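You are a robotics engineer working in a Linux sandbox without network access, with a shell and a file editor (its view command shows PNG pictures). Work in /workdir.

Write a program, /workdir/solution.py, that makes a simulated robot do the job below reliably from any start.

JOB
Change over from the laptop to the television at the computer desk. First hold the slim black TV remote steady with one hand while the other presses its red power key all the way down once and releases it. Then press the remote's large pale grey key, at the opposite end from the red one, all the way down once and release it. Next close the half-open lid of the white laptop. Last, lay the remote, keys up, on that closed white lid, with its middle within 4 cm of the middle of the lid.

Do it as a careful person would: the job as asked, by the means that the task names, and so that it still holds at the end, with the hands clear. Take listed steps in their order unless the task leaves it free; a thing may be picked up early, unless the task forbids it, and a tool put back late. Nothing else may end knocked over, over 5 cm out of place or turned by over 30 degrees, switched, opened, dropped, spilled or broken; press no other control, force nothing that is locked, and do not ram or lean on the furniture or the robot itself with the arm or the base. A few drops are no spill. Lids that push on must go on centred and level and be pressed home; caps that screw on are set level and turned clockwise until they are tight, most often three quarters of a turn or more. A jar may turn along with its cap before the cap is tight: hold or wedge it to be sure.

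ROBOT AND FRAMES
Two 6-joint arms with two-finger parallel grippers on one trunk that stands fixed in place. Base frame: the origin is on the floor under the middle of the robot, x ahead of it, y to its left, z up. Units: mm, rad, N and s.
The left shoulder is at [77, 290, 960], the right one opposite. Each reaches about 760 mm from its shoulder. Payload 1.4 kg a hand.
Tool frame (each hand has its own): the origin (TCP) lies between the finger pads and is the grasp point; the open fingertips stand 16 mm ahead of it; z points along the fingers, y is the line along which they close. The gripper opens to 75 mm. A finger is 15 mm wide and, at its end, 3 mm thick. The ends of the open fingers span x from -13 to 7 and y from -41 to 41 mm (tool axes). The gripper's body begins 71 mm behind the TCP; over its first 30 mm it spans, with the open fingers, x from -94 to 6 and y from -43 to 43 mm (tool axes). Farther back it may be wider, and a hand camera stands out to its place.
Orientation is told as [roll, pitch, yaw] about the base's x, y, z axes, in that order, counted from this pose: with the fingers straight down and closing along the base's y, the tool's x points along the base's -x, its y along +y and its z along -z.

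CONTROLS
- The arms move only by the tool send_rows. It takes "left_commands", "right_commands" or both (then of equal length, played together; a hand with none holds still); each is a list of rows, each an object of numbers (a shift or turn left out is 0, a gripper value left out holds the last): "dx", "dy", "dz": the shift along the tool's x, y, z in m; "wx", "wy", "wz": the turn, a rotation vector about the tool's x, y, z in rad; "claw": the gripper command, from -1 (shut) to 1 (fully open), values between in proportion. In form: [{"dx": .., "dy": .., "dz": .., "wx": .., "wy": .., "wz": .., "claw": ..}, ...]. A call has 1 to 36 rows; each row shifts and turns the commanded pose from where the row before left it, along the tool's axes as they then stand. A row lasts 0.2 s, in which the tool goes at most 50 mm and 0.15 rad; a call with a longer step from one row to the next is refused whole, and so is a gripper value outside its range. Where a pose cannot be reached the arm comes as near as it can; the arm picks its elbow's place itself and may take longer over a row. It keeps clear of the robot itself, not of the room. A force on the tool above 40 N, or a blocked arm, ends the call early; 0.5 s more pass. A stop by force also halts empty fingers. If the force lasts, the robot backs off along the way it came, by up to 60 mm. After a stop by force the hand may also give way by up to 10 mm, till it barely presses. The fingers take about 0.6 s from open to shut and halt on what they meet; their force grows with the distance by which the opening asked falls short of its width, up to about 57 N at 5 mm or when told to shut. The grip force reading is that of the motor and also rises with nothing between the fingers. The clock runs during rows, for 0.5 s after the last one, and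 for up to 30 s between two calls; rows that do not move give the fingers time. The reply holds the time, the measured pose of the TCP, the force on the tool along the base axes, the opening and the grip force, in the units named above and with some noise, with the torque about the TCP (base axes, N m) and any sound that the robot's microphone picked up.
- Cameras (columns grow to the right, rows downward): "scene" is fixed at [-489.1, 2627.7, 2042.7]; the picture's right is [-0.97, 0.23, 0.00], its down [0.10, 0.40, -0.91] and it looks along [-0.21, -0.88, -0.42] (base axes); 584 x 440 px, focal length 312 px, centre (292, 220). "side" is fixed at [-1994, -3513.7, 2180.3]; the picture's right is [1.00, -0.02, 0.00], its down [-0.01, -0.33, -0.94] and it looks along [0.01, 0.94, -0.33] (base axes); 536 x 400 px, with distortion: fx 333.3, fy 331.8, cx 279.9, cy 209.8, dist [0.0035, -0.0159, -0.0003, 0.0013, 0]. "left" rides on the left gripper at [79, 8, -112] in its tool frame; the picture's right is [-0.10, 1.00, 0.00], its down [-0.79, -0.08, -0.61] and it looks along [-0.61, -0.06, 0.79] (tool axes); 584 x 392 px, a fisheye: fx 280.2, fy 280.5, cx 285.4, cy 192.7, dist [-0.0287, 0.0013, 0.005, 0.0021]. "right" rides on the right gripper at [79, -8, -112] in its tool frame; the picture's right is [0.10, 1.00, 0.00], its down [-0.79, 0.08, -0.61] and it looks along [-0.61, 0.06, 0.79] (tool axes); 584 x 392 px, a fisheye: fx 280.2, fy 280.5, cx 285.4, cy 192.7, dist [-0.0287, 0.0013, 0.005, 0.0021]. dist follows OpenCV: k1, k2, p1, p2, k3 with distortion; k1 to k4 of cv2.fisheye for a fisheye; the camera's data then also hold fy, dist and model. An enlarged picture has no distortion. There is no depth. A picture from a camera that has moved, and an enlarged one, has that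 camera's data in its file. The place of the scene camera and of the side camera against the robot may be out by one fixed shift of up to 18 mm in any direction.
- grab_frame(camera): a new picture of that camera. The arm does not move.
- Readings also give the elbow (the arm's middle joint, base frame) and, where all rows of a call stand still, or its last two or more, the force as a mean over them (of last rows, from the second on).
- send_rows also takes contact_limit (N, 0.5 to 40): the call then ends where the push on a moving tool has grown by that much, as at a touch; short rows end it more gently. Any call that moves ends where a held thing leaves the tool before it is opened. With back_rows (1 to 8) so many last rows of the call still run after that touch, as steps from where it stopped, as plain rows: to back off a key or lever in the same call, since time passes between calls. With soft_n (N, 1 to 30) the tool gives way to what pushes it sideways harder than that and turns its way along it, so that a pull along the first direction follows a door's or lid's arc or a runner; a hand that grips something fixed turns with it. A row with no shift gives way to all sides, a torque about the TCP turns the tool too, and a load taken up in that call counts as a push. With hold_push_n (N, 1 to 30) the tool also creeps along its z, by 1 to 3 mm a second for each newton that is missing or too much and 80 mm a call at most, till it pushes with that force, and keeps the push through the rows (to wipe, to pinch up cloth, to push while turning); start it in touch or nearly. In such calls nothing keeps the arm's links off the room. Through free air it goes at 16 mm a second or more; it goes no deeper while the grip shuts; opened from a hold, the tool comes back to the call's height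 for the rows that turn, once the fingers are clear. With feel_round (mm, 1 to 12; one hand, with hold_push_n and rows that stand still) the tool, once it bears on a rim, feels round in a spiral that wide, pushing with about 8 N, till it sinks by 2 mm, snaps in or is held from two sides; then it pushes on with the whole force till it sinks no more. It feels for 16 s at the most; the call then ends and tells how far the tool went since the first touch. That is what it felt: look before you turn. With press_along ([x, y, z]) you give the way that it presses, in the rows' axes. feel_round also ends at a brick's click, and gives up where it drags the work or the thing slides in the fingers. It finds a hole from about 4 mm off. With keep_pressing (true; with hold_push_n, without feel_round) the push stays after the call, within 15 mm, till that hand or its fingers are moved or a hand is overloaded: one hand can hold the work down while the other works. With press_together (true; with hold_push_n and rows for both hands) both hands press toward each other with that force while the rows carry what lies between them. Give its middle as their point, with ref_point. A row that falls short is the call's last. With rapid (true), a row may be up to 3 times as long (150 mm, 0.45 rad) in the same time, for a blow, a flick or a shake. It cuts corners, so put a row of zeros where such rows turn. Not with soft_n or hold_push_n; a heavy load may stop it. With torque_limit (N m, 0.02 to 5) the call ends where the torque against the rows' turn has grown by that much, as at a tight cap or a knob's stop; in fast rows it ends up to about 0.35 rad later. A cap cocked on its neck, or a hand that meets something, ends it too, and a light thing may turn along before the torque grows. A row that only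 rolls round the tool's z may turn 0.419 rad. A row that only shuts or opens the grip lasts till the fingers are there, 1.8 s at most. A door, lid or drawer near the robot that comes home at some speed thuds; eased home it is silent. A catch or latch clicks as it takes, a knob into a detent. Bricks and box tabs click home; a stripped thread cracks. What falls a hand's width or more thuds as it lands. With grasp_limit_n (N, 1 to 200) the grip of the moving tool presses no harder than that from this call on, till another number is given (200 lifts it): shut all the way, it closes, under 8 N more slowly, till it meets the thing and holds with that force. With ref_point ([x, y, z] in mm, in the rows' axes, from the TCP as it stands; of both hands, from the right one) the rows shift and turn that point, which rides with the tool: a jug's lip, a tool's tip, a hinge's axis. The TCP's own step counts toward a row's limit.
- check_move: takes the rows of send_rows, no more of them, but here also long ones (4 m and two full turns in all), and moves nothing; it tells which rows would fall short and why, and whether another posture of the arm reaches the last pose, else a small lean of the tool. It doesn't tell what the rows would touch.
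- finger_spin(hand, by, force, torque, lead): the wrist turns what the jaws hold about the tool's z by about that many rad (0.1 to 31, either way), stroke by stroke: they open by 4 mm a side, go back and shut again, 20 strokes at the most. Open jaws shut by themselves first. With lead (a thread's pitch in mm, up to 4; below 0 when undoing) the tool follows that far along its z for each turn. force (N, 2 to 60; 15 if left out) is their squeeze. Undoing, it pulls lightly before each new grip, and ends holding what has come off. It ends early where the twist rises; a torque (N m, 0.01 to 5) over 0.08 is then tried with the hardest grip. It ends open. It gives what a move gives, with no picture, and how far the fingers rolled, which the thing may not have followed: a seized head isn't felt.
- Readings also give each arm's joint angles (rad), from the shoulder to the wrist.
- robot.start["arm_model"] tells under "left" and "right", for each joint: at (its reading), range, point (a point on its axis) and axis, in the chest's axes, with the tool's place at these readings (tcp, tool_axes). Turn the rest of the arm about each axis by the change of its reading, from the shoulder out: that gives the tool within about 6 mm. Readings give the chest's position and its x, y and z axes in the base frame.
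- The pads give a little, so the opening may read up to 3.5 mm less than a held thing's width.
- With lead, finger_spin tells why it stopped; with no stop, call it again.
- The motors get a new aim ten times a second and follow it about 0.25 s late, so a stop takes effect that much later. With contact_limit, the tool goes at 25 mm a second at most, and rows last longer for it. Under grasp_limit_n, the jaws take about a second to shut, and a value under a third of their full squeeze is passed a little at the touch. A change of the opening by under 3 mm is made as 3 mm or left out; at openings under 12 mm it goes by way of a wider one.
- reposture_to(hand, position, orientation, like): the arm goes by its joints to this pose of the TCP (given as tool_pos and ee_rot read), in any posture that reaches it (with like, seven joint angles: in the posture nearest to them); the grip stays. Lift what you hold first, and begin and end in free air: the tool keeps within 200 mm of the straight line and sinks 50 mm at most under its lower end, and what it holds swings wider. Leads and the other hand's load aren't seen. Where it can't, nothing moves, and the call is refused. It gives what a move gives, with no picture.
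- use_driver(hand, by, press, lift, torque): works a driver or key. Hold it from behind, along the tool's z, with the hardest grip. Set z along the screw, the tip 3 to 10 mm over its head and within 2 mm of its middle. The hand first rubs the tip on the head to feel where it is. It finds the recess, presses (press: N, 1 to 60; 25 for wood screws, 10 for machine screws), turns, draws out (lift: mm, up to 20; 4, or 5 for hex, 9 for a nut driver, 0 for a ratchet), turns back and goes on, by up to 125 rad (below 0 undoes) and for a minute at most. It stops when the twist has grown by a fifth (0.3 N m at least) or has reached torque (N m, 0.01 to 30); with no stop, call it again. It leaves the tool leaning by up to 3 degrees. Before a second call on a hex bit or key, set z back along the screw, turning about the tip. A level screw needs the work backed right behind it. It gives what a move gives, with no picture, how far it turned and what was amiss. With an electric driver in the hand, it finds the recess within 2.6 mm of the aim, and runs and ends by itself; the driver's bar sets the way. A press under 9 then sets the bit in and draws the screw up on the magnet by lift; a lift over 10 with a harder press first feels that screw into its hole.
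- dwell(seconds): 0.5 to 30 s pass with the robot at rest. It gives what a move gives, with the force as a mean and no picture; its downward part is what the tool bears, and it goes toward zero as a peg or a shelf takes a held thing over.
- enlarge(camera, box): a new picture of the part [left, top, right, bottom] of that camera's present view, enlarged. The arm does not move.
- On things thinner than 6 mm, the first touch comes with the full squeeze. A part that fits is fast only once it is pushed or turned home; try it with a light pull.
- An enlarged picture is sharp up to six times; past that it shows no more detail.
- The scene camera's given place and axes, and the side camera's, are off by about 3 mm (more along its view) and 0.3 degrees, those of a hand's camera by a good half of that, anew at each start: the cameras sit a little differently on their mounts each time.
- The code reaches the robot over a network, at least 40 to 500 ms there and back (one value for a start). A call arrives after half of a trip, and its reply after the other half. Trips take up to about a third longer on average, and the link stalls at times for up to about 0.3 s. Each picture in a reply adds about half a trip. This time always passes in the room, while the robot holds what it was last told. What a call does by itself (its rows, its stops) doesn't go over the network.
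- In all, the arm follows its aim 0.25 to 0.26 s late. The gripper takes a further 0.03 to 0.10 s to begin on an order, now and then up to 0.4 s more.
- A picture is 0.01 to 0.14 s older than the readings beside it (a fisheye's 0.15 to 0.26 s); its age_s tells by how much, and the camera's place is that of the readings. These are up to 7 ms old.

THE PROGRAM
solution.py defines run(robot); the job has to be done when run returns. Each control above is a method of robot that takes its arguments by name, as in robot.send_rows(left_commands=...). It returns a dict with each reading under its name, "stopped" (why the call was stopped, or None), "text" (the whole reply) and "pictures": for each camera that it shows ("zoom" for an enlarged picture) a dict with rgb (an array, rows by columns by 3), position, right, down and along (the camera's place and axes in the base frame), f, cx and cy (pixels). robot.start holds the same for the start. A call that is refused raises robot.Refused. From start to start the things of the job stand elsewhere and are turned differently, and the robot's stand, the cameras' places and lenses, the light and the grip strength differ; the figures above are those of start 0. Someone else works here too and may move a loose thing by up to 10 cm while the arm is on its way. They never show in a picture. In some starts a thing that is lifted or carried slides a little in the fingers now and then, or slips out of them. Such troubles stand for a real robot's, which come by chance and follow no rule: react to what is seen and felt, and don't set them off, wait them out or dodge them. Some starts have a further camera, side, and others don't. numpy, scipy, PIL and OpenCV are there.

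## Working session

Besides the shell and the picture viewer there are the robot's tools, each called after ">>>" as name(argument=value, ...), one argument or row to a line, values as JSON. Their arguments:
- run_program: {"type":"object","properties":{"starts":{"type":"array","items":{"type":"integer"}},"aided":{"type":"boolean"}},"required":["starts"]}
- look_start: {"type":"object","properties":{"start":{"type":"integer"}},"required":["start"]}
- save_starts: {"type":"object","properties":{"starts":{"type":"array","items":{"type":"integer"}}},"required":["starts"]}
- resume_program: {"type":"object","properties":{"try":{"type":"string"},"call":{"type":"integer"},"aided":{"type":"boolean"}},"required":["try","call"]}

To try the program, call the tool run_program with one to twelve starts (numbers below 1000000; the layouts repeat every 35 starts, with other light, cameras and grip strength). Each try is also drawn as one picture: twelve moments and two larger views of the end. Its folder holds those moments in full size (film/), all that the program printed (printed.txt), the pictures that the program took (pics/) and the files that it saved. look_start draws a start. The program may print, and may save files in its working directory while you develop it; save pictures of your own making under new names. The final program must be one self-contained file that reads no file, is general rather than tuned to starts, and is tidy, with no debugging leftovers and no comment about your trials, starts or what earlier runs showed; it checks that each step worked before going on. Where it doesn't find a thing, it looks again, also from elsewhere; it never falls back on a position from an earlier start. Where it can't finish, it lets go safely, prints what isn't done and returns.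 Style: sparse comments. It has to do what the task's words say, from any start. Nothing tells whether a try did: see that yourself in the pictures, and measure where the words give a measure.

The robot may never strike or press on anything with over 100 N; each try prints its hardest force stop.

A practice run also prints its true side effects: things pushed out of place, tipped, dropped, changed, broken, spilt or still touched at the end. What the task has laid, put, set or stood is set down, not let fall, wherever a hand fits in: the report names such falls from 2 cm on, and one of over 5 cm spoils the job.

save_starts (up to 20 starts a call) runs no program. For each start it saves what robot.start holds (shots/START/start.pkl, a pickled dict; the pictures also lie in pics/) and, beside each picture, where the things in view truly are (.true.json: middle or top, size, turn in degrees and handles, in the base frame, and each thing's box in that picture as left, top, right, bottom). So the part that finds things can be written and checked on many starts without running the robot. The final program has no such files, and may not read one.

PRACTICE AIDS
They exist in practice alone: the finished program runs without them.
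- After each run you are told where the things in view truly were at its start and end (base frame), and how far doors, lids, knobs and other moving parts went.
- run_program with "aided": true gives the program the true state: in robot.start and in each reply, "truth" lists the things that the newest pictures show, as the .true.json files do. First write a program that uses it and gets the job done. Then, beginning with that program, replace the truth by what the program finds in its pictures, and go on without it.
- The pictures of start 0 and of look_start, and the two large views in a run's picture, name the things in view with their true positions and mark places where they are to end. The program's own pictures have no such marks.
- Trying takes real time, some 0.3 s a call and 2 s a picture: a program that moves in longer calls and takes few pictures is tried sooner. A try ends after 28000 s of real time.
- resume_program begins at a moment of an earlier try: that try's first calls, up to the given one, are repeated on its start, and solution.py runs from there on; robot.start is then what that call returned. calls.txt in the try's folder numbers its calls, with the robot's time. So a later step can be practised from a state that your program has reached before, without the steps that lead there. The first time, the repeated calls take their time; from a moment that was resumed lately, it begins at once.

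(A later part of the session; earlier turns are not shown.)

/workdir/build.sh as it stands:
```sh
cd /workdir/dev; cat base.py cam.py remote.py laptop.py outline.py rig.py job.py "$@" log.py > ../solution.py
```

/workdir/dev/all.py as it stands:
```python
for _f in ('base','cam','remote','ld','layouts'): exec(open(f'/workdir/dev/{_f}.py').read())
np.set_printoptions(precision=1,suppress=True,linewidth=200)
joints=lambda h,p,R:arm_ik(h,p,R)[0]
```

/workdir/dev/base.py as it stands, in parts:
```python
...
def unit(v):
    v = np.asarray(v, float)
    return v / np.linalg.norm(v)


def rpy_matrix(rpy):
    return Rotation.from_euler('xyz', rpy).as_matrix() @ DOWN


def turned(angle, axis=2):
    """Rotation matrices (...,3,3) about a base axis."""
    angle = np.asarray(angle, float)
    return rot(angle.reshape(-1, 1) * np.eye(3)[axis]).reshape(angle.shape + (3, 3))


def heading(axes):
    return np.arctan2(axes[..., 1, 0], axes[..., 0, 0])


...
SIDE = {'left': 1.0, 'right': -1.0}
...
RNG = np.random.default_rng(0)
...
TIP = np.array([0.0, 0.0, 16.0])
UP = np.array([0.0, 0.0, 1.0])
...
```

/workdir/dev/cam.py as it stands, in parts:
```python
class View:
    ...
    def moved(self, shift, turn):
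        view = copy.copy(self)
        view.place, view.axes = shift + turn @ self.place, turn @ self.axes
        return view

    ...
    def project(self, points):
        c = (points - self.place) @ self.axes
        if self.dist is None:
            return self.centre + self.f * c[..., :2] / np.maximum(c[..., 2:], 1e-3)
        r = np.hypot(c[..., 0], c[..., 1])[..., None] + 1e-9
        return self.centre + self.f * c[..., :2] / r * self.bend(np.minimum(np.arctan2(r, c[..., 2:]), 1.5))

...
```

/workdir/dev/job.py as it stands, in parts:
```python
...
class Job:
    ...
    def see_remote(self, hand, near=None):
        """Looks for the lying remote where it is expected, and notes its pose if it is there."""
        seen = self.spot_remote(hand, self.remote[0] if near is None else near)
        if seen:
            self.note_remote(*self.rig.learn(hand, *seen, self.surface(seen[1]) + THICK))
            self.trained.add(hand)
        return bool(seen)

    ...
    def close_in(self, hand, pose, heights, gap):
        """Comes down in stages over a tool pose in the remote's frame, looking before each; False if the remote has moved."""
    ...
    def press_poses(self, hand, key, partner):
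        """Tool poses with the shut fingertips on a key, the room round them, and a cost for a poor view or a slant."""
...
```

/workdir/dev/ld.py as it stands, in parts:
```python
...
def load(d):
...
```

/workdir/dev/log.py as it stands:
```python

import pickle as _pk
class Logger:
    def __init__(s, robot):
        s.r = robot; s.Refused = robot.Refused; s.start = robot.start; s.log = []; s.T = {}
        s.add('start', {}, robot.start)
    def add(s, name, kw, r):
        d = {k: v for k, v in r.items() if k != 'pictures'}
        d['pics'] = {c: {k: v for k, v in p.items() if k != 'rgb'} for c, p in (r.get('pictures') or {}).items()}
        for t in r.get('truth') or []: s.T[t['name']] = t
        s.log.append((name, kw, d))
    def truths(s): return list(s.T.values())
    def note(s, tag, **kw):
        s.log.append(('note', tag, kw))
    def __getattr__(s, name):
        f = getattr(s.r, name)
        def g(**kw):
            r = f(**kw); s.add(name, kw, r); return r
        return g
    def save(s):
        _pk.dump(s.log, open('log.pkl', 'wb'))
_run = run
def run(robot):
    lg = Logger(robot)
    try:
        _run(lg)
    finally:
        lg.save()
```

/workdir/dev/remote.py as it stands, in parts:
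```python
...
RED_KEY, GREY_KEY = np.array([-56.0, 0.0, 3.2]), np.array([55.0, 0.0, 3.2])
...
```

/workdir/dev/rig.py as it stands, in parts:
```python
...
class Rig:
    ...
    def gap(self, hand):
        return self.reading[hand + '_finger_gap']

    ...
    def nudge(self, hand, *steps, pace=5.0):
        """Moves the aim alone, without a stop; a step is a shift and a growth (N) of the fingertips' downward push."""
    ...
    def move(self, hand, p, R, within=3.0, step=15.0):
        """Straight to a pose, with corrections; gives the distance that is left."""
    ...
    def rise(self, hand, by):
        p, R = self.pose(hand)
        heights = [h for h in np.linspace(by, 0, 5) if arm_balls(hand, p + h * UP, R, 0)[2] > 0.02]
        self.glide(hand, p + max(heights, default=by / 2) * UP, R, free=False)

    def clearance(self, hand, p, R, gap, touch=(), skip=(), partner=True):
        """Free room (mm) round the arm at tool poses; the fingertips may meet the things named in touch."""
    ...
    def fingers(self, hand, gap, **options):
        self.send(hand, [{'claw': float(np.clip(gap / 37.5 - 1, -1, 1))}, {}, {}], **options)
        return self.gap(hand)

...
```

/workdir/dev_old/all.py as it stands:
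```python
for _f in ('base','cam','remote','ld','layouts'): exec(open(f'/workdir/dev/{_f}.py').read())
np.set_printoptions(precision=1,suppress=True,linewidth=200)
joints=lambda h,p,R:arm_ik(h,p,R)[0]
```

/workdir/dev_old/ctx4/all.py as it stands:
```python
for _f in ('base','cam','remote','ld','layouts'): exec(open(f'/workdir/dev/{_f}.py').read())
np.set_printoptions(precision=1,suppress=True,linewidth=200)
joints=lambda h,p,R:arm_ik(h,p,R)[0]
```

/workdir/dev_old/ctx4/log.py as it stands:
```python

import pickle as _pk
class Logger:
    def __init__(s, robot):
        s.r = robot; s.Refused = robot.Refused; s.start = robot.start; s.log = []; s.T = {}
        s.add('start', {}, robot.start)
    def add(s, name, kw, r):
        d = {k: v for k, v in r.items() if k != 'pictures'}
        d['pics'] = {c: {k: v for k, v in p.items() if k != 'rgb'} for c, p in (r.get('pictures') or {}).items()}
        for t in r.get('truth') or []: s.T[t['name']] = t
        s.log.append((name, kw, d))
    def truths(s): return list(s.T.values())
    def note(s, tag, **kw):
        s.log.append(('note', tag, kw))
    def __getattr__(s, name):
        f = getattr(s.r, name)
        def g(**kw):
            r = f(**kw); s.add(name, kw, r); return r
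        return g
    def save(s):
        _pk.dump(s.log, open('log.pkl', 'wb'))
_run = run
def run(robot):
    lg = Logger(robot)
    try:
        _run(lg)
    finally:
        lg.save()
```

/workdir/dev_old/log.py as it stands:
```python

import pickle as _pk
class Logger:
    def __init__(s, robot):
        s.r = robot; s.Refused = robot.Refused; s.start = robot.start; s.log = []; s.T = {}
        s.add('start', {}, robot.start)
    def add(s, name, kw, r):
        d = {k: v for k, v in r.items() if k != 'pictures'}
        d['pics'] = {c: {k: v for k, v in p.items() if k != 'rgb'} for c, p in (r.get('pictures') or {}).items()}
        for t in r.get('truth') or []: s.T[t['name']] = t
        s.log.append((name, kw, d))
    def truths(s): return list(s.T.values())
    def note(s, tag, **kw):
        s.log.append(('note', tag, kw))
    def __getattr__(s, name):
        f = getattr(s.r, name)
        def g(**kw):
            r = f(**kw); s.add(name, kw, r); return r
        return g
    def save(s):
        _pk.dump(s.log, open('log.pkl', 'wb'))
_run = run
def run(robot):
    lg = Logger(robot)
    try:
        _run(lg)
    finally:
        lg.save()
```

>>> run_program(
  starts=[41,36,12,13,8,27],
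  aided=true,
)

```text
start 41: the program ran to its end; ended at 797 s after 575 calls; force stops 0; side effects: none; picture: runs/023_start41/film.png
truly, at the start (base frame, mm): tv remote middle [588.0, -196.0, 751.0], turned 94.0 degrees; badge press middle [-4030.0, -260.0, 895.0], turned 90.0 degrees; white laptop lid middle [493.0, 77.0, 823.0], turned to 44.7 degrees (shut 0.0, open 110.0); white laptop middle [520.0, 62.0, 745.0], turned 69.0 degrees; earbud case middle [510.0, 340.0, 760.0], turned -70.0 degrees; grey mouse pad middle [621.0, -288.0, 741.0], turned -3.0 degrees; cracker middle [564.0, 350.0, 765.0], turned -74.0 degrees; black bottle cap middle [738.0, -242.0, 981.0], turned 0.0 degrees; computer mouse middle [630.0, -350.0, 760.0], turned 0.0 degrees; cracker middle [564.0, 350.0, 757.0], turned -76.0 degrees; cracker middle [564.0, 350.0, 748.0], turned -78.0 degrees; cracker tray middle [563.0, 355.0, 752.0], turned -78.0 degrees; clear sports bottle middle [738.0, -242.0, 856.0], turned 0.0 degrees
truly, at the end (base frame, mm): tv remote middle [447.0, -267.0, 751.0], turned -2.0 degrees; badge press middle [-4030.0, -260.0, 895.0], turned 90.0 degrees; tv remote power key middle [449.0, -211.0, 760.0], slid to -0.0 (shut 0.0, open 2.0); tv remote source key middle [445.0, -322.0, 760.0], slid to -0.0 (shut 0.0, open 2.0); white laptop lid middle [493.0, 77.0, 823.0], turned to 44.7 degrees (shut 0.0, open 110.0); white laptop middle [520.0, 62.0, 745.0], turned 69.0 degrees; earbud case middle [510.0, 340.0, 760.0], turned -70.0 degrees; cracker middle [564.0, 350.0, 765.0], turned -74.0 degrees; cracker middle [564.0, 350.0, 757.0], turned -76.0 degrees; cracker middle [564.0, 350.0, 748.0], turned -78.0 degrees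; cracker tray middle [563.0, 355.0, 752.0], turned -78.0 degrees; cracker middle [539.0, 467.0, 754.0], turned -78.0 degrees
truly, parts that move: white laptop lid turns from 0 (shut) to 110 (open) degrees: 44.7 at the start, 44.7 to 44.7 on the way, 44.7 at the end; tv remote power key slides from 0 (shut) to 2 (open) mm: -0 at the start, -0 to 2 on the way, -0 at the end; tv remote source key slides from 0 (shut) to 2 (open) mm: -0 at the start, -0 to -0 on the way, -0 at the end; monitor power key slides from 0 (shut) to 2 (open) mm: -0 at the start, -0 to -0 on the way, -0 at the end
tilt29 low [0.25 0.43] lean in remote [ 0.66  0.75 -0.01]
A 110(2,-1) 100(-0,0) 110(1,-0) 110(0,-1) 110(-1,-0) 100(2,-1) z -4.3 ramp -0.2 -2.5 steps 12
B 100(0,-0) 100(1,-0) 100(0,-1) 100(1,-1) 100(0,-0) 100(1,-1) z -4.5 ramp -0.8 -2.6 steps 20
C 110(-1,-0) 100(-2,0) 100(-3,-0) 100(-1,-0) 100(-3,1) 100(-3,0) z -4.1 ramp -1.1 -2.9 steps 11
D 100(-2,-1) 100(0,-1) 110(0,-1) 100(-1,-1) 100(1,-0) 100(1,-1) z -4.2 ramp -0.6 -2.9 steps 21

start 36: the program ran to its end; ended at 545 s after 415 calls; force stops 0; side effects: none; picture: runs/023_start36/film.png
truly, at the start (base frame, mm): tv remote middle [341.0, -153.0, 751.0], turned 80.0 degrees; tv remote power key middle [286.0, -143.0, 760.0], slid to -0.0 (shut 0.0, open 2.0); tv remote source key middle [395.0, -163.0, 760.0], slid to -0.0 (shut 0.0, open 2.0); white laptop lid middle [518.0, 124.0, 823.0], turned to 44.7 degrees (shut 0.0, open 110.0); white laptop middle [497.0, 101.0, 745.0], turned -33.0 degrees; black bottle cap middle [422.0, -269.0, 981.0], turned -45.0 degrees; clear sports bottle middle [422.0, -269.0, 856.0], turned -45.0 degrees; grey mouse pad middle [306.0, -218.0, 741.0], turned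 -47.0 degrees; computer mouse middle [269.0, -269.0, 760.0], turned -45.0 degrees; monitor power key middle [537.0, -301.0, 806.0], slid to -0.0 (shut 0.0, open 2.0); black charger middle [497.0, -298.0, 756.0], turned -35.0 degrees; small grey cup middle [492.0, -421.0, 765.0], turned -45.0 degrees; tied charging lead middle [591.0, -308.0, 751.0], turned 41.0 degrees; monitor middle [740.0, -120.0, 943.0], turned -133.0 degrees
truly, at the end (base frame, mm): tv remote middle [302.0, -61.0, 751.0], turned 40.0 degrees; tv remote power key middle [266.0, -18.0, 760.0], slid to -0.0 (shut 0.0, open 2.0); tv remote source key middle [337.0, -103.0, 760.0], slid to -0.0 (shut 0.0, open 2.0); white laptop lid middle [518.0, 124.0, 823.0], turned to 44.7 degrees (shut 0.0, open 110.0); white laptop middle [497.0, 101.0, 745.0], turned -33.0 degrees; black bottle cap middle [421.0, -268.0, 981.0], turned -45.0 degrees; clear sports bottle middle [421.0, -268.0, 856.0], turned -45.0 degrees; computer mouse middle [269.0, -268.0, 760.0], turned -45.0 degrees; grey mouse pad middle [306.0, -218.0, 741.0], turned -47.0 degrees; black charger middle [496.0, -298.0, 756.0], turned -35.0 degrees; small grey cup middle [492.0, -421.0, 765.0], turned -45.0 degrees; crumpled tissue middle [290.0, -597.0, 746.0], its own corners [[189.0, -529.0, 744.0], [252.0, -709.0, 740.0], [393.0, -662.0, 742.0], [328.0, -484.0, 750.0]], 97% lying open
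truly, parts that move: tv remote power key slides from 0 (shut) to 2 (open) mm: -0 at the start, -0 to 2 on the way, -0 at the end; tv remote source key slides from 0 (shut) to 2 (open) mm: -0 at the start, -0 to -0 on the way, -0 at the end; white laptop lid turns from 0 (shut) to 110 (open) degrees: 44.7 at the start, 44.7 to 44.7 on the way, 44.7 at the end; monitor power key slides from 0 (shut) to 2 (open) mm: -0 at the start, -0 to -0 on the way, -0 at the end
tilt29 low [ 0.25 -0.43] lean in remote [ 0.95 -0.3   0.01]
A 100(1,0) 100(3,1) 100(0,-0) 100(3,0) 100(0,-0) 100(1,-0) z -3.3 ramp -0.9 -1.7 steps 10
B 100(-1,-0) 100(-2,-0) 100(-0,0) 100(-2,-1) 100(-0,-1) 100(1,1) z -3.2 ramp -1.2 -1.6 steps 8
C 100(1,2) 100(-1,-1) 100(-3,-0) 100(-2,-0) 100(-3,-1) 100(-0,1) z -3.5 ramp -1.0 -1.6 steps 11
D 100(-4,-0) 100(-3,-0) 100(-4,-0) 100(-3,0) 100(-1,2) 100(-5,-0) z -3.2 ramp -0.7 -1.7 steps 8

start 12: the program ran to its end; ended at 822 s after 606 calls; force stops 0; side effects: none; picture: runs/023_start12/film.png
truly, at the start (base frame, mm): tv remote middle [620.0, -111.0, 751.0], turned 116.0 degrees; badge press middle [-3930.0, -160.0, 895.0], turned 90.0 degrees; white laptop lid middle [610.0, 159.0, 823.0], turned to 44.7 degrees (shut 0.0, open 110.0); white laptop middle [623.0, 131.0, 745.0], turned 33.0 degrees
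truly, at the end (base frame, mm): tv remote middle [552.0, -153.0, 751.0], turned 0.0 degrees; badge press middle [-3930.0, -160.0, 895.0], turned 90.0 degrees; tv remote power key middle [552.0, -97.0, 760.0], slid to -0.0 (shut 0.0, open 2.0); tv remote source key middle [552.0, -208.0, 760.0], slid to -0.0 (shut 0.0, open 2.0); white laptop lid middle [610.0, 159.0, 823.0], turned to 44.7 degrees (shut 0.0, open 110.0); white laptop middle [623.0, 131.0, 745.0], turned 33.0 degrees
truly, parts that move: white laptop lid turns from 0 (shut) to 110 (open) degrees: 44.7 at the start, 44.7 to 44.7 on the way, 44.7 at the end; tv remote power key slides from 0 (shut) to 2 (open) mm: -0 at the start, -0 to 2 on the way, -0 at the end; tv remote source key slides from 0 (shut) to 2 (open) mm: -0 at the start, -0 to -0 on the way, -0 at the end
tilt29 low [0.25 0.43] lean in remote [ 0.49  0.87 -0.  ]
A 110(4,-1) 100(3,-0) 100(1,-1) 200(2,-1) 100(2,-1) 110(2,-1) z -4.9 ramp -0.5 -2.3 steps 14
B 100(1,-1) 100(2,-1) 100(1,-0) 100(1,-1) 100(2,-0) 100(1,-0) z -5.5 ramp -0.6 -1.9 steps 22
C 100(-2,1) 100(-2,1) 100(-1,0) 101(-2,1) 100(-4,2) 100(-2,-1) z -5.1 ramp -1.1 -2.0 steps 13
D 100(-2,-1) 100(-1,-1) 110(1,-2) 110(1,-0) 101(-0,-1) 100(-1,-1) z -5.1 ramp -0.5 -2.1 steps 21

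start 13: the program ran to its end; ended at 689 s after 551 calls; force stops 0; side effects: none; picture: runs/023_start13/film.png
truly, at the start (base frame, mm): tv remote middle [497.0, -179.0, 751.0], turned 16.0 degrees; badge press middle [-4080.0, -210.0, 895.0], turned 90.0 degrees; white laptop lid middle [502.0, 96.0, 823.0], turned to 44.7 degrees (shut 0.0, open 110.0); white laptop middle [531.0, 87.0, 745.0], turned 81.0 degrees; grey mouse pad middle [571.0, -238.0, 741.0], turned -3.0 degrees; black bottle cap middle [688.0, -192.0, 981.0], turned 0.0 degrees; computer mouse middle [580.0, -300.0, 760.0], turned 0.0 degrees; clear sports bottle middle [688.0, -192.0, 856.0], turned 0.0 degrees
truly, at the end (base frame, mm): tv remote middle [418.0, -221.0, 751.0], turned 19.0 degrees; badge press middle [-4080.0, -210.0, 895.0], turned 90.0 degrees; tv remote power key middle [399.0, -169.0, 760.0], slid to -0.0 (shut 0.0, open 2.0); tv remote source key middle [436.0, -273.0, 760.0], slid to -0.0 (shut 0.0, open 2.0); white laptop lid middle [502.0, 96.0, 823.0], turned to 44.7 degrees (shut 0.0, open 110.0); white laptop middle [531.0, 87.0, 745.0], turned 81.0 degrees; earbud case middle [460.0, 390.0, 760.0], turned -70.0 degrees; cracker middle [514.0, 400.0, 765.0], turned -74.0 degrees; cracker middle [514.0, 400.0, 757.0], turned -76.0 degrees; black bottle cap middle [688.0, -192.0, 981.0], turned 0.0 degrees; cracker middle [514.0, 400.0, 748.0], turned -78.0 degrees; cracker tray middle [513.0, 405.0, 752.0], turned -78.0 degrees; computer mouse middle [580.0, -300.0, 760.0], turned 0.0 degrees; cracker middle [489.0, 517.0, 754.0], turned -78.0 degrees
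truly, parts that move: white laptop lid turns from 0 (shut) to 110 (open) degrees: 44.7 at the start, 44.7 to 44.7 on the way, 44.7 at the end; tv remote power key slides from 0 (shut) to 2 (open) mm: -0 at the start, -0 to 2 on the way, -0 at the end; tv remote source key slides from 0 (shut) to 2 (open) mm: -0 at the start, -0 to -0 on the way, -0 at the end; monitor power key slides from 0 (shut) to 2 (open) mm: -0 at the start, -0 to -0 on the way, -0 at the end
tilt30 low [0.25 0.43] lean in remote [ 0.89  0.45 -0.  ]
A 100(3,-1) 100(2,0) 100(1,-0) 110(3,0) 100(2,-0) 100(2,-1) z -4.3 ramp -0.4 -2.1 steps 11
B 100(-1,0) 110(-2,-0) 100(0,-0) 100(0,-0) 100(-0,-0) 100(0,-0) z -4.4 ramp -0.6 -2.3 steps 18
C 100(-3,1) 100(-2,1) 100(-1,0) 100(-2,0) 100(-3,1) 100(-2,1) z -4.7 ramp -0.7 -2.1 steps 17
D 100(-2,-0) 100(-2,0) 100(-1,-0) 100(-2,-0) 100(-1,-0) 100(-1,-0) z -4.6 ramp -0.7 -2.1 steps 19

start 8: the program ran to its end; ended at 507 s after 397 calls; force stops 0; side effects: none; picture: runs/023_start8/film.png
truly, at the start (base frame, mm): tv remote middle [296.0, -87.0, 751.0], turned 18.0 degrees; badge press middle [-2964.0, 3089.0, 895.0], turned 45.0 degrees; tv remote power key middle [279.0, -34.0, 760.0], slid to -0.0 (shut 0.0, open 2.0); tv remote source key middle [313.0, -139.0, 760.0], slid to -0.0 (shut 0.0, open 2.0); white laptop lid middle [483.0, 159.0, 823.0], turned to 44.7 degrees (shut 0.0, open 110.0); white laptop middle [498.0, 132.0, 745.0], turned 39.0 degrees; black bottle cap middle [422.0, -269.0, 981.0], turned -45.0 degrees; clear sports bottle middle [422.0, -269.0, 856.0], turned -45.0 degrees; grey mouse pad middle [306.0, -218.0, 741.0], turned -47.0 degrees; computer mouse middle [269.0, -269.0, 760.0], turned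 -45.0 degrees; black charger middle [497.0, -298.0, 756.0], turned -35.0 degrees; monitor power key middle [537.0, -301.0, 806.0], slid to -0.0 (shut 0.0, open 2.0)
truly, at the end (base frame, mm): tv remote middle [291.0, -63.0, 751.0], turned 60.0 degrees; badge press middle [-2964.0, 3089.0, 895.0], turned 45.0 degrees; tv remote power key middle [243.0, -35.0, 760.0], slid to -0.0 (shut 0.0, open 2.0); tv remote source key middle [339.0, -91.0, 760.0], slid to -0.0 (shut 0.0, open 2.0); white laptop lid middle [483.0, 159.0, 823.0], turned to 44.7 degrees (shut 0.0, open 110.0); white laptop middle [498.0, 132.0, 745.0], turned 39.0 degrees; black bottle cap middle [421.0, -268.0, 981.0], turned -45.0 degrees; clear sports bottle middle [421.0, -268.0, 856.0], turned -45.0 degrees; computer mouse middle [268.0, -268.0, 760.0], turned -45.0 degrees; grey mouse pad middle [306.0, -218.0, 741.0], turned -47.0 degrees; black charger middle [496.0, -298.0, 756.0], turned -35.0 degrees; small grey cup middle [492.0, -421.0, 765.0], turned -45.0 degrees; crumpled tissue middle [290.0, -597.0, 746.0], its own corners [[189.0, -529.0, 744.0], [252.0, -709.0, 740.0], [393.0, -662.0, 742.0], [328.0, -484.0, 750.0]], 97% lying open
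truly, parts that move: tv remote power key slides from 0 (shut) to 2 (open) mm: -0 at the start, -0 to 2 on the way, -0 at the end; tv remote source key slides from 0 (shut) to 2 (open) mm: -0 at the start, -0 to -0 on the way, -0 at the end; white laptop lid turns from 0 (shut) to 110 (open) degrees: 44.7 at the start, 44.7 to 44.7 on the way, 44.7 at the end; monitor power key slides from 0 (shut) to 2 (open) mm: -0 at the start, -0 to -0 on the way, -0 at the end
tilt29 low [ 0.25 -0.43] lean in remote [ 0.76 -0.66 -0.  ]
A 100(1,1) 100(-1,-1) 100(2,1) 100(1,-0) 100(2,0) 100(3,1) z -4.9 ramp -0.9 -1.6 steps 10
B 100(-2,-0) 100(-1,0) 100(-1,0) 100(0,1) 100(-1,-0) 200(-2,-1) z -5.0 ramp -0.9 -1.4 steps 9
C 100(-2,-1) 100(-4,0) 100(-2,-0) 100(-1,1) 100(-3,-1) 100(-4,-0) z -5.0 ramp -1.2 -1.4 steps 11
D 100(-3,-1) 100(-3,0) 100(-2,0) 100(-4,-0) 100(-3,1) 100(-4,-1) z -4.7 ramp -0.9 -1.6 steps 9

start 27: the program ran to its end; ended at 512 s after 351 calls; force stops 0; side effects: none; picture: runs/023_start27/film.png
truly, at the start (base frame, mm): tv remote middle [373.0, -114.0, 751.0], turned 47.0 degrees; badge press middle [-2893.0, 3018.0, 895.0], turned 45.0 degrees; tv remote power key middle [332.0, -75.0, 760.0], slid to -0.0 (shut 0.0, open 2.0); tv remote source key middle [413.0, -151.0, 760.0], slid to -0.0 (shut 0.0, open 2.0); white laptop lid middle [601.0, 56.0, 823.0], turned to 44.7 degrees (shut 0.0, open 110.0); white laptop middle [576.0, 38.0, 745.0], turned -46.0 degrees; black bottle cap middle [492.0, -339.0, 981.0], turned -45.0 degrees; computer mouse middle [340.0, -339.0, 760.0], turned -45.0 degrees; grey mouse pad middle [377.0, -289.0, 741.0], turned -47.0 degrees; clear sports bottle middle [492.0, -339.0, 856.0],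 turned -45.0 degrees; black charger middle [567.0, -369.0, 756.0], turned -35.0 degrees
truly, at the end (base frame, mm): tv remote middle [370.0, -111.0, 751.0], turned 47.0 degrees; badge press middle [-2893.0, 3018.0, 895.0], turned 45.0 degrees; tv remote power key middle [329.0, -72.0, 760.0], slid to -0.0 (shut 0.0, open 2.0); tv remote source key middle [410.0, -148.0, 760.0], slid to -0.0 (shut 0.0, open 2.0); white laptop lid middle [601.0, 56.0, 823.0], turned to 44.7 degrees (shut 0.0, open 110.0); white laptop middle [576.0, 38.0, 745.0], turned -46.0 degrees; black bottle cap middle [492.0, -334.0, 981.0], turned -45.0 degrees; clear sports bottle middle [492.0, -334.0, 856.0], turned -45.0 degrees; computer mouse middle [339.0, -335.0, 760.0], turned -45.0 degrees; grey mouse pad middle [377.0, -284.0, 741.0], turned -47.0 degrees; black charger middle [567.0, -364.0, 756.0], turned -35.0 degrees; small grey cup middle [562.0, -491.0, 765.0], turned -45.0 degrees
truly, parts that move: tv remote power key slides from 0 (shut) to 2 (open) mm: -0 at the start, -0 to 2 on the way, -0 at the end; tv remote source key slides from 0 (shut) to 2 (open) mm: -0 at the start, -0 to -0 on the way, -0 at the end; white laptop lid turns from 0 (shut) to 110 (open) degrees: 44.7 at the start, 44.7 to 44.7 on the way, 44.7 at the end
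tilt29 low [ 0.25 -0.43] lean in remote [ 0.95 -0.31  0.  ]
A 100(1,-0) 100(0,-0) 100(1,-0) 100(1,-0) 100(0,0) 100(2,0) z -2.1 ramp -0.7 -1.9 steps 9
B 100(-0,0) 200(-3,-1) 100(1,1) 100(-0,0) 100(-1,0) 100(-0,0) z -2.1 ramp -0.8 -1.8 steps 9
C 100(1,0) 100(-3,0) 100(-1,0) 100(-2,0) 100(-4,-1) 100(-1,-0) z -2.5 ramp -1.0 -1.5 steps 10
D 100(-2,0) 100(-5,-1) 100(-3,-0) 100(-5,-1) 100(-3,-0) 200(-1,-0) z -2.2 ramp -0.9 -1.8 steps 9
```

```bash
cd /workdir && cat > dev/creep.py <<'E'
import sys
exec(open('/workdir/dev/all.py').read())
np.set_printoptions(precision=1,suppress=True,linewidth=200)
for run in sys.argv[1:]:
    L=load('/workdir/runs/'+run);seq=[]
    for name,kw,r in L:
        if name=='send_rows':
            d=[t.get('now') for t in r.get('truth') or [] if t['name']=='tv remote power key']
            seq.append((d[0] if d else None,r['text'].count('click')))
    last=-99;k=0
    for i,s in enumerate(seq):
        if s[1] and i-last>4:
            n=sum(x[1] for x in seq[i:i+3])
            print(run[4:],'ABCD'[k%4],' '.join(('%.1f'%abs(x[0]) if x[0] is not None else '?')+'*'*x[1] for x in seq[i-6:i+3]),'<<<<' if n>1 else '');k+=1
        if s[1]: last=i
E
python3 dev/creep.py 023_start41 023_start12 023_start27 023_start8 023_start13| grep -v '^$' | awk '/<<<</ || NR%3==0'
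```

```text
start41 A 0.0 0.0 0.1 0.0 0.3 0.4 1.5* 2.0* 0.0 <<<<
start41 C 0.0 0.0 0.0 0.0 0.0 0.0 1.1* 2.0* 0.0 <<<<
start41 B 0.0 0.0 0.0 0.0 0.2 0.2 1.4* 2.0 0.0 
start41 A 0.0 0.0 0.0 0.0 0.4 0.9 1.9* 2.0* 0.0 <<<<
start41 D 0.0 0.0 0.0 0.0 0.0 0.0 1.2* 2.0* 0.0 <<<<
start41 A 0.0 0.0 0.0 0.0 0.2 0.4 1.5* 2.0* 0.0 <<<<
start41 C 0.0 0.0 0.0 0.0 0.0 0.8 0.8* 2.0 0.0 
start41 A 0.0 0.0 0.0 0.0 0.0 0.3 1.3* 2.0* 0.0 <<<<
start41 B 0.0 0.0 0.4 0.4 0.1 0.2 1.7* 2.0 0.0 
start41 A 0.0 0.0 0.0 0.0 0.3 0.5 1.8* 2.0 0.0 
start41 D 0.0 0.0 0.0 0.0 0.0 0.0 1.5* 2.0 0.0 
start12 A 0.0 0.0 0.4 0.4 0.4 0.9 1.1* 2.0* 0.0 <<<<
start12 C 0.0 0.0 0.0 0.0 0.1 0.2 0.8* 2.0 0.0 
start12 B 0.0 0.0 0.0 0.0 0.0 0.5 1.7* 2.0 0.0 
start12 A 0.0 0.0 0.0 0.6 0.0 0.0 1.2* 2.0 0.0 
start12 D 0.0 0.0 0.1 0.2 0.2 1.1 1.5* 2.0* 0.0 <<<<
start12 A 0.0 0.0 0.0 0.0 0.0 0.8 1.8** 2.0 0.0 <<<<
start12 C 0.0 0.0 0.0 0.0 0.4 0.4 1.4* 2.0 0.0* <<<<
start12 D 0.0 0.0 0.0 0.1 0.0 0.0 0.9* 2.0* 0.0 <<<<
start12 B 0.0 0.3 0.0 0.3 0.8 0.3 1.5* 2.0 0.0 
start12 D 0.0 0.0 0.0 0.7 0.0 0.8 1.5* 2.0 0.0* <<<<
start12 A 0.0 0.0 0.0 0.0 0.0 0.7 1.2* 2.0* 0.0 <<<<
start12 D 0.0 0.0 0.0 0.0 0.0 1.0 1.7* 2.0 0.0 
start27 C 0.0 0.0 0.0 0.0 0.6 0.7 1.6* 2.0 0.0 
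start27 B 0.0 0.0 0.0 0.0 0.0 0.2 1.3** 2.0 0.0 <<<<
start27 A 0.0 0.0 0.0 0.0 0.2 0.7 2.0* 2.0 0.0 
start27 D 0.0 0.0 0.0 0.0 0.0 0.0 1.3* 2.0 0.0 
start27 C 0.0 0.0 0.0 0.0 1.0 1.0 1.9* 2.0 0.0 
start27 B 0.0 0.0 0.0 0.0 0.0 0.0 1.1* 2.0 0.0 
start27 A 0.0 0.0 0.0 0.0 0.2 0.9 1.4* 2.0 0.0 
start27 D 0.0 0.0 0.0 0.0 0.0 0.7 1.4** 2.0 0.0 <<<<
start8 C 0.0 0.0 0.0 0.0 0.6 0.9 1.6* 2.0 0.0 
start8 B 0.0 0.0 0.0 0.0 0.0 0.1 2.0* 2.0 0.0 
start8 A 0.0 0.0 0.0 0.0 0.0 0.3 1.9* 2.0 0.0 
start8 D 0.0 0.0 0.0 0.0 0.0 0.0 1.4* 2.0 0.0 
start8 C 0.0 0.0 0.0 0.0 0.1 0.6 1.6* 2.0 0.0 
start8 B 0.0 0.0 0.0 0.0 0.0 0.2 1.5* 2.0 0.0 
start8 A 0.0 0.0 0.0 0.0 0.0 0.0 1.4* 2.0 0.0 
start8 B 0.0 0.0 0.0 0.0 0.0 0.5 2.0** 2.0 0.0 <<<<
start8 D 0.0 0.0 0.0 0.0 0.0 0.1 1.1* 2.0 0.0 
start13 C 0.0 0.0 0.0 0.1 0.7 1.0 1.2* 2.0 0.0 
start13 B 0.0 0.0 0.0 0.0 0.0 0.0 1.2* 2.0* 0.0 <<<<
start13 A 0.0 0.0 0.0 0.0 0.2 0.6 1.9* 2.0 0.0 
start13 D 0.0 0.0 0.0 0.0 0.0 0.6 1.5* 2.0 0.0 
start13 A 0.0 0.0 0.0 0.0 0.0 0.3 1.4* 2.0* 0.0 <<<<
start13 C 0.0 0.0 0.0 0.3 0.4 0.4 1.4* 2.0 0.0 
start13 B 0.0 0.0 0.0 0.0 0.3 1.2 1.8* 2.0 0.0 
start13 A 0.0 0.0 0.0 0.0 0.0 0.8 1.4* 2.0 0.0 
start13 D 0.0 0.0 0.0 0.0 0.1 0.2 1.4* 2.0 0.0 
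```

```bash
cd /workdir && cat > dev/creep2.py <<'E'
import sys
exec(open('/workdir/dev/all.py').read())
np.set_printoptions(precision=1,suppress=True,linewidth=200)
L=load('/workdir/runs/'+sys.argv[1]);seq=[]
for name,kw,r in L:
    if name=='send_rows': seq.append(r)
last=-99;k=0
for i,r in enumerate(seq):
    if 'click' in r['text'] and i-last>4:
        k+=1
        if k in map(int,sys.argv[2:]):
            print('press',k)
            tip=lambda r,h='left':np.array(r[h+'_tool_pos'])+rpy_matrix(r[h+'_ee_rot'])@[0,0,16]
            q=lambda r:np.degrees(joints('left',np.array(r['left_tool_pos']),rpy_matrix(r['left_ee_rot'])))
            for s in seq[i-6:i+3]:
                T={t['name']:t for t in s.get('truth') or []}
                print('  ',tip(s)-tip(r),(q(s)-q(r))*10,'R',tip(s,'right')-tip(r,'right'),T['tv remote power key']['now'],T['tv remote power key']['centre'],'*'*s['text'].count('click'))
            if k==int(sys.argv[2]): print(T['tv remote power key'],T['tv remote'], seq[i+1]['text'])
    if 'click' in r['text']: last=i
E
python3 dev/creep2.py 023_start41 1 9 13 14
```

```text
press 1
   [-1.1  2.6  4.8] [ 0.4 -7.4 -0.5 14.8  0.  -0.8] R [-0.1  0.1  0.1] -0.0 [447.0, -211.0, 761.0] 
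   [-0.3  1.6  5.4] [ 0.3 -7.5  0.9  9.4  0.4 -0.1] R [-0.1  0.1  0.1] -0.0 [447.0, -211.0, 761.0] 
   [-1.   2.   1.9] [ 0.  -3.9  0.4  9.1  0.6  0.2] R [0.  0.1 0.1] 0.1 [447.0, -211.0, 760.0] 
   [-0.6  1.6  1.9] [ 0.1 -3.7  0.7  6.8  0.5  0. ] R [0.  0.1 0.1] -0.0 [447.0, -211.0, 761.0] 
   [-0.2  0.5  1.6] [-0.1 -2.1 -0.2  3.5  0.6 -0.7] R [0.  0.1 0. ] 0.3 [447.0, -211.0, 760.0] 
   [0.2 0.5 1.5] [ 0.5 -2.6  1.7  0.8 -0.2  0.4] R [0. 0. 0.] 0.4 [447.0, -211.0, 760.0] 
   [0. 0. 0.] [0. 0. 0. 0. 0. 0.] R [0. 0. 0.] 1.5 [447.0, -211.0, 759.0] *
   [ 0.1  0.1 -2.7] [-0.3  1.   5.9 -9.3  1.2 -0.3] R [ 0.  -0.2  0.1] 2.0 [447.0, -211.0, 758.0] *
   [-1.6  5.2  3.1] [-0.  -7.2  1.  19.   4.6  0.9] R [ 0.  -0.2  0.1] -0.0 [448.0, -211.0, 760.0] 
{'name': 'tv remote power key', 'centre': [448.0, -211.0, 760.0], 'handles': [[448.0, -211.0, 763.0]], 'moves': 'slides', 'axis': [0.0, 0.0, -1.0], 'now': -0.0, 'shut_open': [0.0, 2.0]} {'name': 'tv remote', 'centre': [445.0, -267.0, 751.0], 'size': [40.0, 150.0, 18.0], 'yaw': -2.0, 'tilt': 0, 'foot_top_z': [742.0, 760.0]} time: 137.3
left_tool_pos: [438.8, -211.9, 784.7]
left_ee_rot: [0.524, 0.236, -2.721]
left_force: [-2.6, 3.4, 5.3]
left_torque: [-0.05, -0.04, 0.05]
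left_finger_gap: 0.0
left_finger_force: 39.8
left_joint angles: [1.038, 1.185, 0.0, 0.955, 0.449, 1.717, -1.787]
left_elbow: [193.9, 71.9, 1058.9]
right_tool_pos: [443.4, -314.7, 759.7]
right_ee_rot: [-0.052, 0.358, -1.618]
right_force: [-1.2, 1.0, 1.6]
right_torque: [-0.09, -0.05, -0.02]
right_finger_gap: 39.4
right_finger_force: 50.4
right_joint angles: [-0.286, 0.855, 0.0, 1.642, 0.785, 1.237, 1.299]
right_elbow: [270.0, -362.0, 1133.1]
left joints allow a turn about the tool's z of: [0.175, -0.873]
chest position: [-0.1, 0.0, 960.0]
chest axes: [[1.0, 0.0, 0.0001], [0.0, 1.0, -0.0001], [-0.0001, 0.0001, 1.0]]
heard: click
press 9
   [-0.7  0.9  7.4] [ 0.2 -9.9  1.2 10.4 -1.3  0.4] R [-0.1  0.   0. ] -0.0 [448.0, -211.0, 760.0] 
   [-0.7  1.   5.1] [ 0.3 -7.9  2.8  6.9 -1.3  0.4] R [-0.1  0.   0. ] -0.0 [448.0, -211.0, 761.0] 
   [-0.5  0.5  3. ] [ 0.2 -4.  -0.1  5.9 -1.3  0.3] R [-0.1  0.   0. ] -0.0 [448.0, -211.0, 761.0] 
   [-0.2  0.1  2.9] [ 0.1 -4.1  1.3  2.6 -0.6  1.1] R [-0.1  0.   0. ] -0.0 [448.0, -211.0, 760.0] 
   [-0.4  0.2  2.1] [-0.1 -3.3  1.4  2.3 -0.4  0.8] R [-0.1  0.   0. ] 0.4 [448.0, -211.0, 760.0] 
   [-0.2  0.   1.4] [-0.2 -1.8  0.2  1.5  0.1 -0.2] R [-0.1  0.   0. ] 0.9 [448.0, -211.0, 760.0] 
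   [0. 0. 0.] [0. 0. 0. 0. 0. 0.] R [0. 0. 0.] 1.9 [448.0, -211.0, 759.0] *
   [-1.  -1.3 -2. ] [ 0.1  0.1  4.5 -7.  -5.2  0.4] R [ 0.1 -0.1 -0. ] 2.0 [449.0, -212.0, 758.0] *
   [-1.9  4.3  3.9] [ 1.  -8.   0.1 19.6 -1.6  1.1] R [0.1 0.  0. ] -0.0 [449.0, -212.0, 760.0] 
press 13
   [0.2 1.5 6.8] [ 0.5 -6.5 -4.7 15.   1.1  0.2] R [0. 0. 0.] -0.0 [449.0, -211.0, 760.0] 
   [0.6 0.8 6.8] [ 0.9 -7.  -2.6 10.6 -0.2  0.6] R [0. 0. 0.] -0.0 [449.0, -211.0, 760.0] 
   [0.5 0.2 6. ] [ 0.5 -4.6 -5.5 11.2  0.   0.3] R [0. 0. 0.] -0.0 [449.0, -211.0, 760.0] 
   [0.3 0.4 2.4] [ 0.4 -2.  -2.3  5.3  0.   0.2] R [0. 0. 0.] -0.0 [449.0, -211.0, 760.0] 
   [0.3 0.4 1.4] [ 0.4 -1.  -1.9  4.   0.   0.2] R [0. 0. 0.] 0.2 [449.0, -211.0, 760.0] 
   [0.6 0.1 1. ] [ 0.4  0.2 -2.7  2.7  0.4 -0.6] R [0. 0. 0.] 0.4 [449.0, -211.0, 760.0] 
   [0. 0. 0.] [0. 0. 0. 0. 0. 0.] R [0. 0. 0.] 1.5 [449.0, -211.0, 759.0] *
   [-1.5 -1.1 -2.7] [-1.1  3.1 -0.5 -2.5 -2.  -2.4] R [ 0.1 -0.1 -0. ] 2.0 [449.0, -211.0, 758.0] *
   [-1.7  5.1  4. ] [ 0.1 -4.9 -7.4 27.5  3.3 -2.1] R [0.1 0.  0. ] -0.0 [449.0, -211.0, 760.0] 
press 14
   [-1.   2.1  3.5] [ 0.2 -2.3 -9.6 22.  -0.1  0.1] R [0. 0. 0.] -0.0 [449.0, -211.0, 760.0] 
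   [-0.7  1.6  3.9] [ 0.4 -2.9 -8.1 18.9 -0.7  0.5] R [0. 0. 0.] -0.0 [449.0, -211.0, 760.0] 
   [-0.4  0.9  3.7] [ 0.5 -2.7 -7.  15.2 -1.2  0.9] R [0. 0. 0.] -0.0 [449.0, -211.0, 760.0] 
   [-0.2  1.4  1.7] [ 0.4 -1.7 -3.4 10.1  0.3  0.6] R [0. 0. 0.] 0.1 [449.0, -211.0, 760.0] 
   [-0.2  1.2  1.4] [ 0.3 -0.9 -4.4 10.2  0.3  0.5] R [0. 0. 0.] 0.3 [449.0, -211.0, 760.0] 
   [-0.   0.2  0.9] [ 0.  -0.5 -1.7  3.3  0.2 -0.1] R [0. 0. 0.] 0.7 [449.0, -211.0, 760.0] 
   [0. 0. 0.] [0. 0. 0. 0. 0. 0.] R [0. 0. 0.] 1.5 [449.0, -211.0, 759.0] *
   [-1.3 -0.2 -3.1] [-0.8 -0.1  8.3 -9.5 -1.1  1.5] R [ 0.1 -0.  -0. ] 2.0 [449.0, -211.0, 758.0] 
   [-3.8  7.8  2.7] [ 0.2 -9.5  0.1 32.3  1.8  2.2] R [ 0.1 -0.  -0. ] -0.0 [449.0, -211.0, 760.0] 
```

```bash
cd /workdir && cat > dev/e13.py <<'E'


def _press(self, hand, key):
    if key is GREY_KEY: return True
    rig, (origin, axes) = self.rig, self.remote
    if rig.gap(hand) > 4: rig.fingers(hand, 0)
    p, R, room, cost = self.press_poses(hand, key, partner=True)
    room = np.minimum(room, rig.clearance(hand, p + 45 * UP, R, 0.0))
    i = np.argmax(np.minimum(room, 38) - cost)
    R0 = R[i]; R = turned(-heading(axes)) @ R[i]
    pose = key - R @ (TIP + np.clip(-30 * R[2], -1, 1) * (4, 2, 0)), R
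    if not self.close_in(hand, pose, (45, 23, 13), 0.0): return False
    depth = lambda: rig.robot.T.get('tv remote power key', {}).get('now')
    lean = np.r_[R0[:2, 2], 0]; fw = unit(lean); sd = np.cross(UP, fw)
    def shot(tag):
        ims = []
        for h in SIDE:
            view = rig.lens[h].moved(*rig.pose(h)); u, v = np.clip(view.project(self.remote[0] + self.remote[1] @ key), 36, (548, 356)).astype(int).tolist()
            ims.append(np.asarray(rig.robot.enlarge(camera=h, box=[u - 36, v - 36, u + 36, v + 36])['pictures']['zoom']['rgb']))
        cv2.imwrite('x_%s.png' % tag, np.hstack(ims)[..., ::-1])
    for rep in range(3):
        self.see_remote(hand)
        centre = self.remote[0] + turned(heading(self.remote[1])) @ pose[0]
        target = centre
        rig.move(hand, target + (12 + RNG.uniform(0, 2)) * UP, R0, step=9.0)
        before = rig.clicks
        for k in range(30):
            off = rig.pose(hand)[0] - target
            if rig.clicks > before or off[2] < -11: break
            rig.nudge(hand, (np.r_[-0.5 * off[:2] * (off[2] > 4), -2.0], 0))
        c0 = rig.clicks; a0 = rig.pose(hand)[0] - centre; d0 = depth()
        shot('%da' % rep)
        rig.nudge(hand, (0, 4))
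        c1 = rig.clicks; d1 = depth(); a1 = rig.pose(hand)[0] - centre
        if rep == 0: shot('%db' % rep)
        rig.nudge(hand, (4 * UP, -4), (25 * UP, 0), pace=15.0)
        print(c0 - before, c1 - c0, rig.clicks - c1, d0, d1, np.round([a0 @ fw, a0 @ sd, a0[2], a1 @ fw, a1 @ sd, a1[2]], 1))
    rig.rise(hand, 30)
    return True
Job.press = _press
def _none(self): pass
Job.close_lid = Job.lay_remote = Job.press_grey = _none
E
bash build.sh e13.py
```

```text
(no output)
```

>>> run_program(
  starts=[41],
  aided=true,
)

```text
start 41: the program ran to its end; ended at 220 s after 151 calls; force stops 0; side effects: none; picture: runs/024_start41/film.png
truly, at the start (base frame, mm): tv remote middle [588.0, -196.0, 751.0], turned 94.0 degrees; badge press middle [-4030.0, -260.0, 895.0], turned 90.0 degrees; white laptop lid middle [493.0, 77.0, 823.0], turned to 44.7 degrees (shut 0.0, open 110.0); white laptop middle [520.0, 62.0, 745.0], turned 69.0 degrees; earbud case middle [510.0, 340.0, 760.0], turned -70.0 degrees; grey mouse pad middle [621.0, -288.0, 741.0], turned -3.0 degrees; cracker middle [564.0, 350.0, 765.0], turned -74.0 degrees; black bottle cap middle [738.0, -242.0, 981.0], turned 0.0 degrees; computer mouse middle [630.0, -350.0, 760.0], turned 0.0 degrees; cracker middle [564.0, 350.0, 757.0], turned -76.0 degrees; cracker middle [564.0, 350.0, 748.0], turned -78.0 degrees; cracker tray middle [563.0, 355.0, 752.0], turned -78.0 degrees; clear sports bottle middle [738.0, -242.0, 856.0], turned 0.0 degrees
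truly, at the end (base frame, mm): tv remote middle [449.0, -264.0, 751.0], turned 0.0 degrees; badge press middle [-4030.0, -260.0, 895.0], turned 90.0 degrees; tv remote power key middle [449.0, -208.0, 760.0], slid to -0.0 (shut 0.0, open 2.0); tv remote source key middle [448.0, -319.0, 760.0], slid to -0.0 (shut 0.0, open 2.0); white laptop lid middle [493.0, 77.0, 823.0], turned to 44.7 degrees (shut 0.0, open 110.0); white laptop middle [520.0, 62.0, 745.0], turned 69.0 degrees; earbud case middle [510.0, 340.0, 760.0], turned -70.0 degrees; cracker middle [564.0, 350.0, 765.0], turned -74.0 degrees; cracker middle [564.0, 350.0, 757.0], turned -76.0 degrees; cracker middle [564.0, 350.0, 748.0], turned -78.0 degrees; cracker tray middle [563.0, 355.0, 752.0], turned -78.0 degrees; cracker middle [539.0, 467.0, 754.0], turned -78.0 degrees
truly, parts that move: white laptop lid turns from 0 (shut) to 110 (open) degrees: 44.7 at the start, 44.7 to 44.7 on the way, 44.7 at the end; tv remote power key slides from 0 (shut) to 2 (open) mm: -0 at the start, -0 to 2 on the way, -0 at the end; tv remote source key slides from 0 (shut) to 2 (open) mm: -0 at the start, -0 to -0 on the way, -0 at the end
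1 1 0 1.7 2.0 [ 3.  -1.  -4.9  2.8 -2.1 -7.1]
1 1 0 1.3 2.0 [ 2.3 -0.7 -4.3  2.3 -1.9 -7.2]
1 1 0 0.5 2.0 [ 1.4 -0.8 -3.5  0.9 -1.4 -6.8]
```

```bash
cd /workdir && python3 -c "
import cv2,numpy as np
ims=[cv2.imread('runs/024_start41/x_%s.png'%t) for t in ('0a','0b')]
im=np.vstack(ims).astype(float);im=255*(im/255)**0.6
cv2.imwrite('tmp/m.png',cv2.resize(im,None,fx=0.85,fy=0.85))"
```

```text
[ WARN:0@0.117] global loadsave.cpp:1063 imwrite_ Unsupported depth image for selected encoder is fallbacked to CV_8U.
```

View /workdir/tmp/m.png

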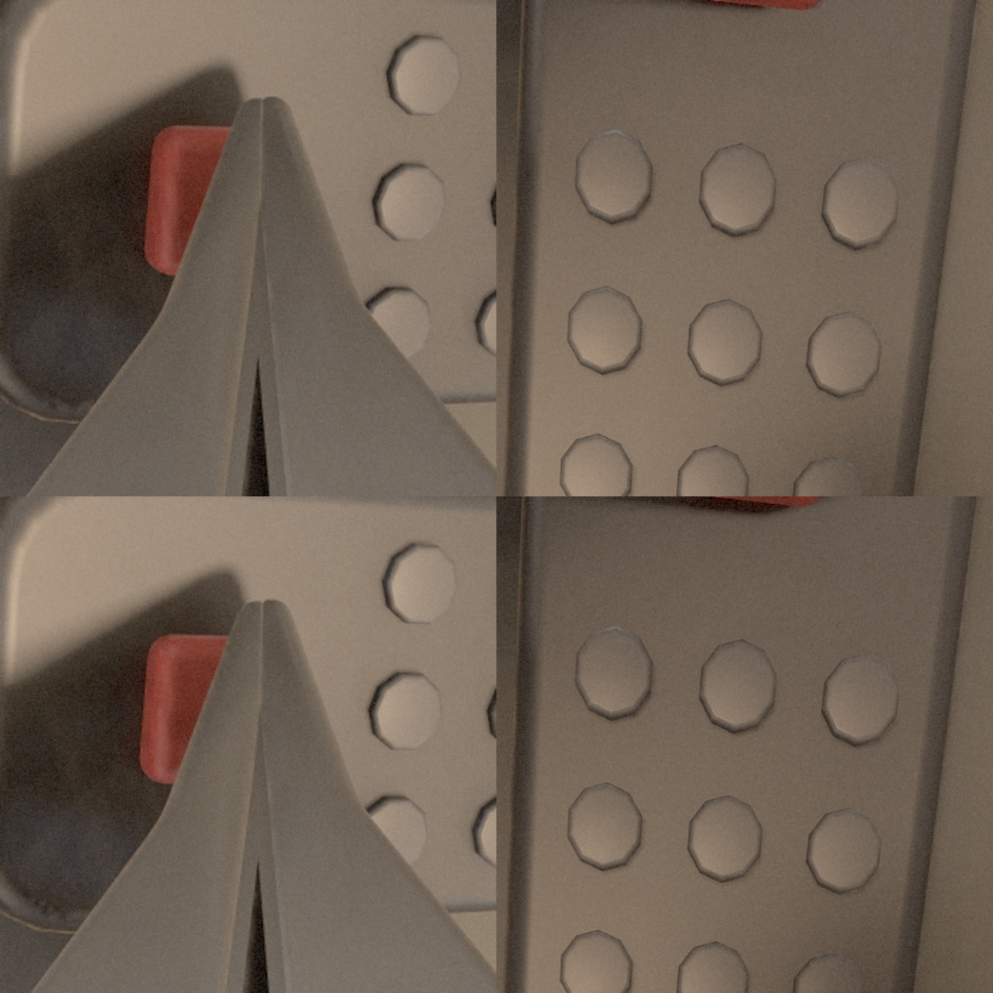

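```bash
cd /workdir && cat > dev/e14.py <<'E'


def _press(self, hand, key):
    if key is GREY_KEY: return True
    rig, (origin, axes) = self.rig, self.remote
    if rig.gap(hand) > 4: rig.fingers(hand, 0)
    p, R, room, cost = self.press_poses(hand, key, partner=True)
    room = np.minimum(room, rig.clearance(hand, p + 45 * UP, R, 0.0))
    i = np.argmax(np.minimum(room, 38) - cost)
    R0 = R[i]; R = turned(-heading(axes)) @ R[i]
    pose = key - R @ (TIP + np.clip(-30 * R[2], -1, 1) * (4, 2, 0)), R
    if not self.close_in(hand, pose, (45, 23, 13), 0.0): return False
    depth = lambda: rig.robot.T.get('tv remote power key', {}).get('now')
    out = {}; lean = np.r_[R0[:2, 2], 0]; fw = unit(lean); sd = np.cross(UP, fw)
    for rep in range(7):
        self.see_remote(hand)
        for prof in RNG.permutation(['As', 'Af', 'Bs', 'Bf']):
            corner = np.clip(-30 * R[2], -1, 1) * {'A': (4, 1, 0), 'B': (7, 1, 0)}[prof[0]]
            target = self.remote[0] + turned(heading(self.remote[1])) @ (key - R @ (TIP + corner))
            rig.move(hand, target + (20 + RNG.uniform(0, 2)) * UP, R0, step=9.0, within=6)
            rig.move(hand, target + (11 + RNG.uniform(0, 2)) * UP, R0, step=9.0)
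            before = rig.clicks
            for k in range(36):
                off = rig.pose(hand)[0] - target
                if rig.clicks > before or off[2] < -12: break
                rig.nudge(hand, (np.r_[-0.4 * off[:2], -2.0], 0) if off[2] > 3 else (np.r_[-0.3 * off[:2], -1.3], 0.11))
            c0 = rig.clicks; a0 = rig.pose(hand)[0] - target; d0 = depth()
            rig.nudge(hand, (0, 4), pace={'s': 5, 'f': 20}[prof[1]])
            c1 = rig.clicks; d1 = depth(); a1 = rig.pose(hand)[0] - target
            rig.nudge(hand, (4 * UP, -4), (25 * UP, 0), pace=15.0)
            out.setdefault(prof, []).append((c0 - before, c1 - c0, rig.clicks - c1, d1, a0 @ fw, a0 @ sd, a0[2], a1 @ fw, a1[2], k, d0))
    for k, v in sorted(out.items()):
        v = np.array(v, float)
        print(k, *['.' if w[:3].sum() == 1 and w[3] == 2 else '%d%d%d:%s,%s(%.0f,%.0f)' % (*w[:3], w[10], w[3], w[4], w[5]) for w in v], 'at', v[:, 4:7].mean(0).round(1), v[:, 4:7].std(0).round(1), 'ramp %.1f %.1f steps %d' % ((v[:, 7] - v[:, 4]).mean(), (v[:, 8] - v[:, 6]).mean(), v[:, 9].mean()))
    rig.rise(hand, 30)
    return True
Job.press = _press
def _none(self): pass
Job.close_lid = Job.lay_remote = Job.press_grey = _none
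E
bash build.sh e14.py
```

```text
(no output)
```

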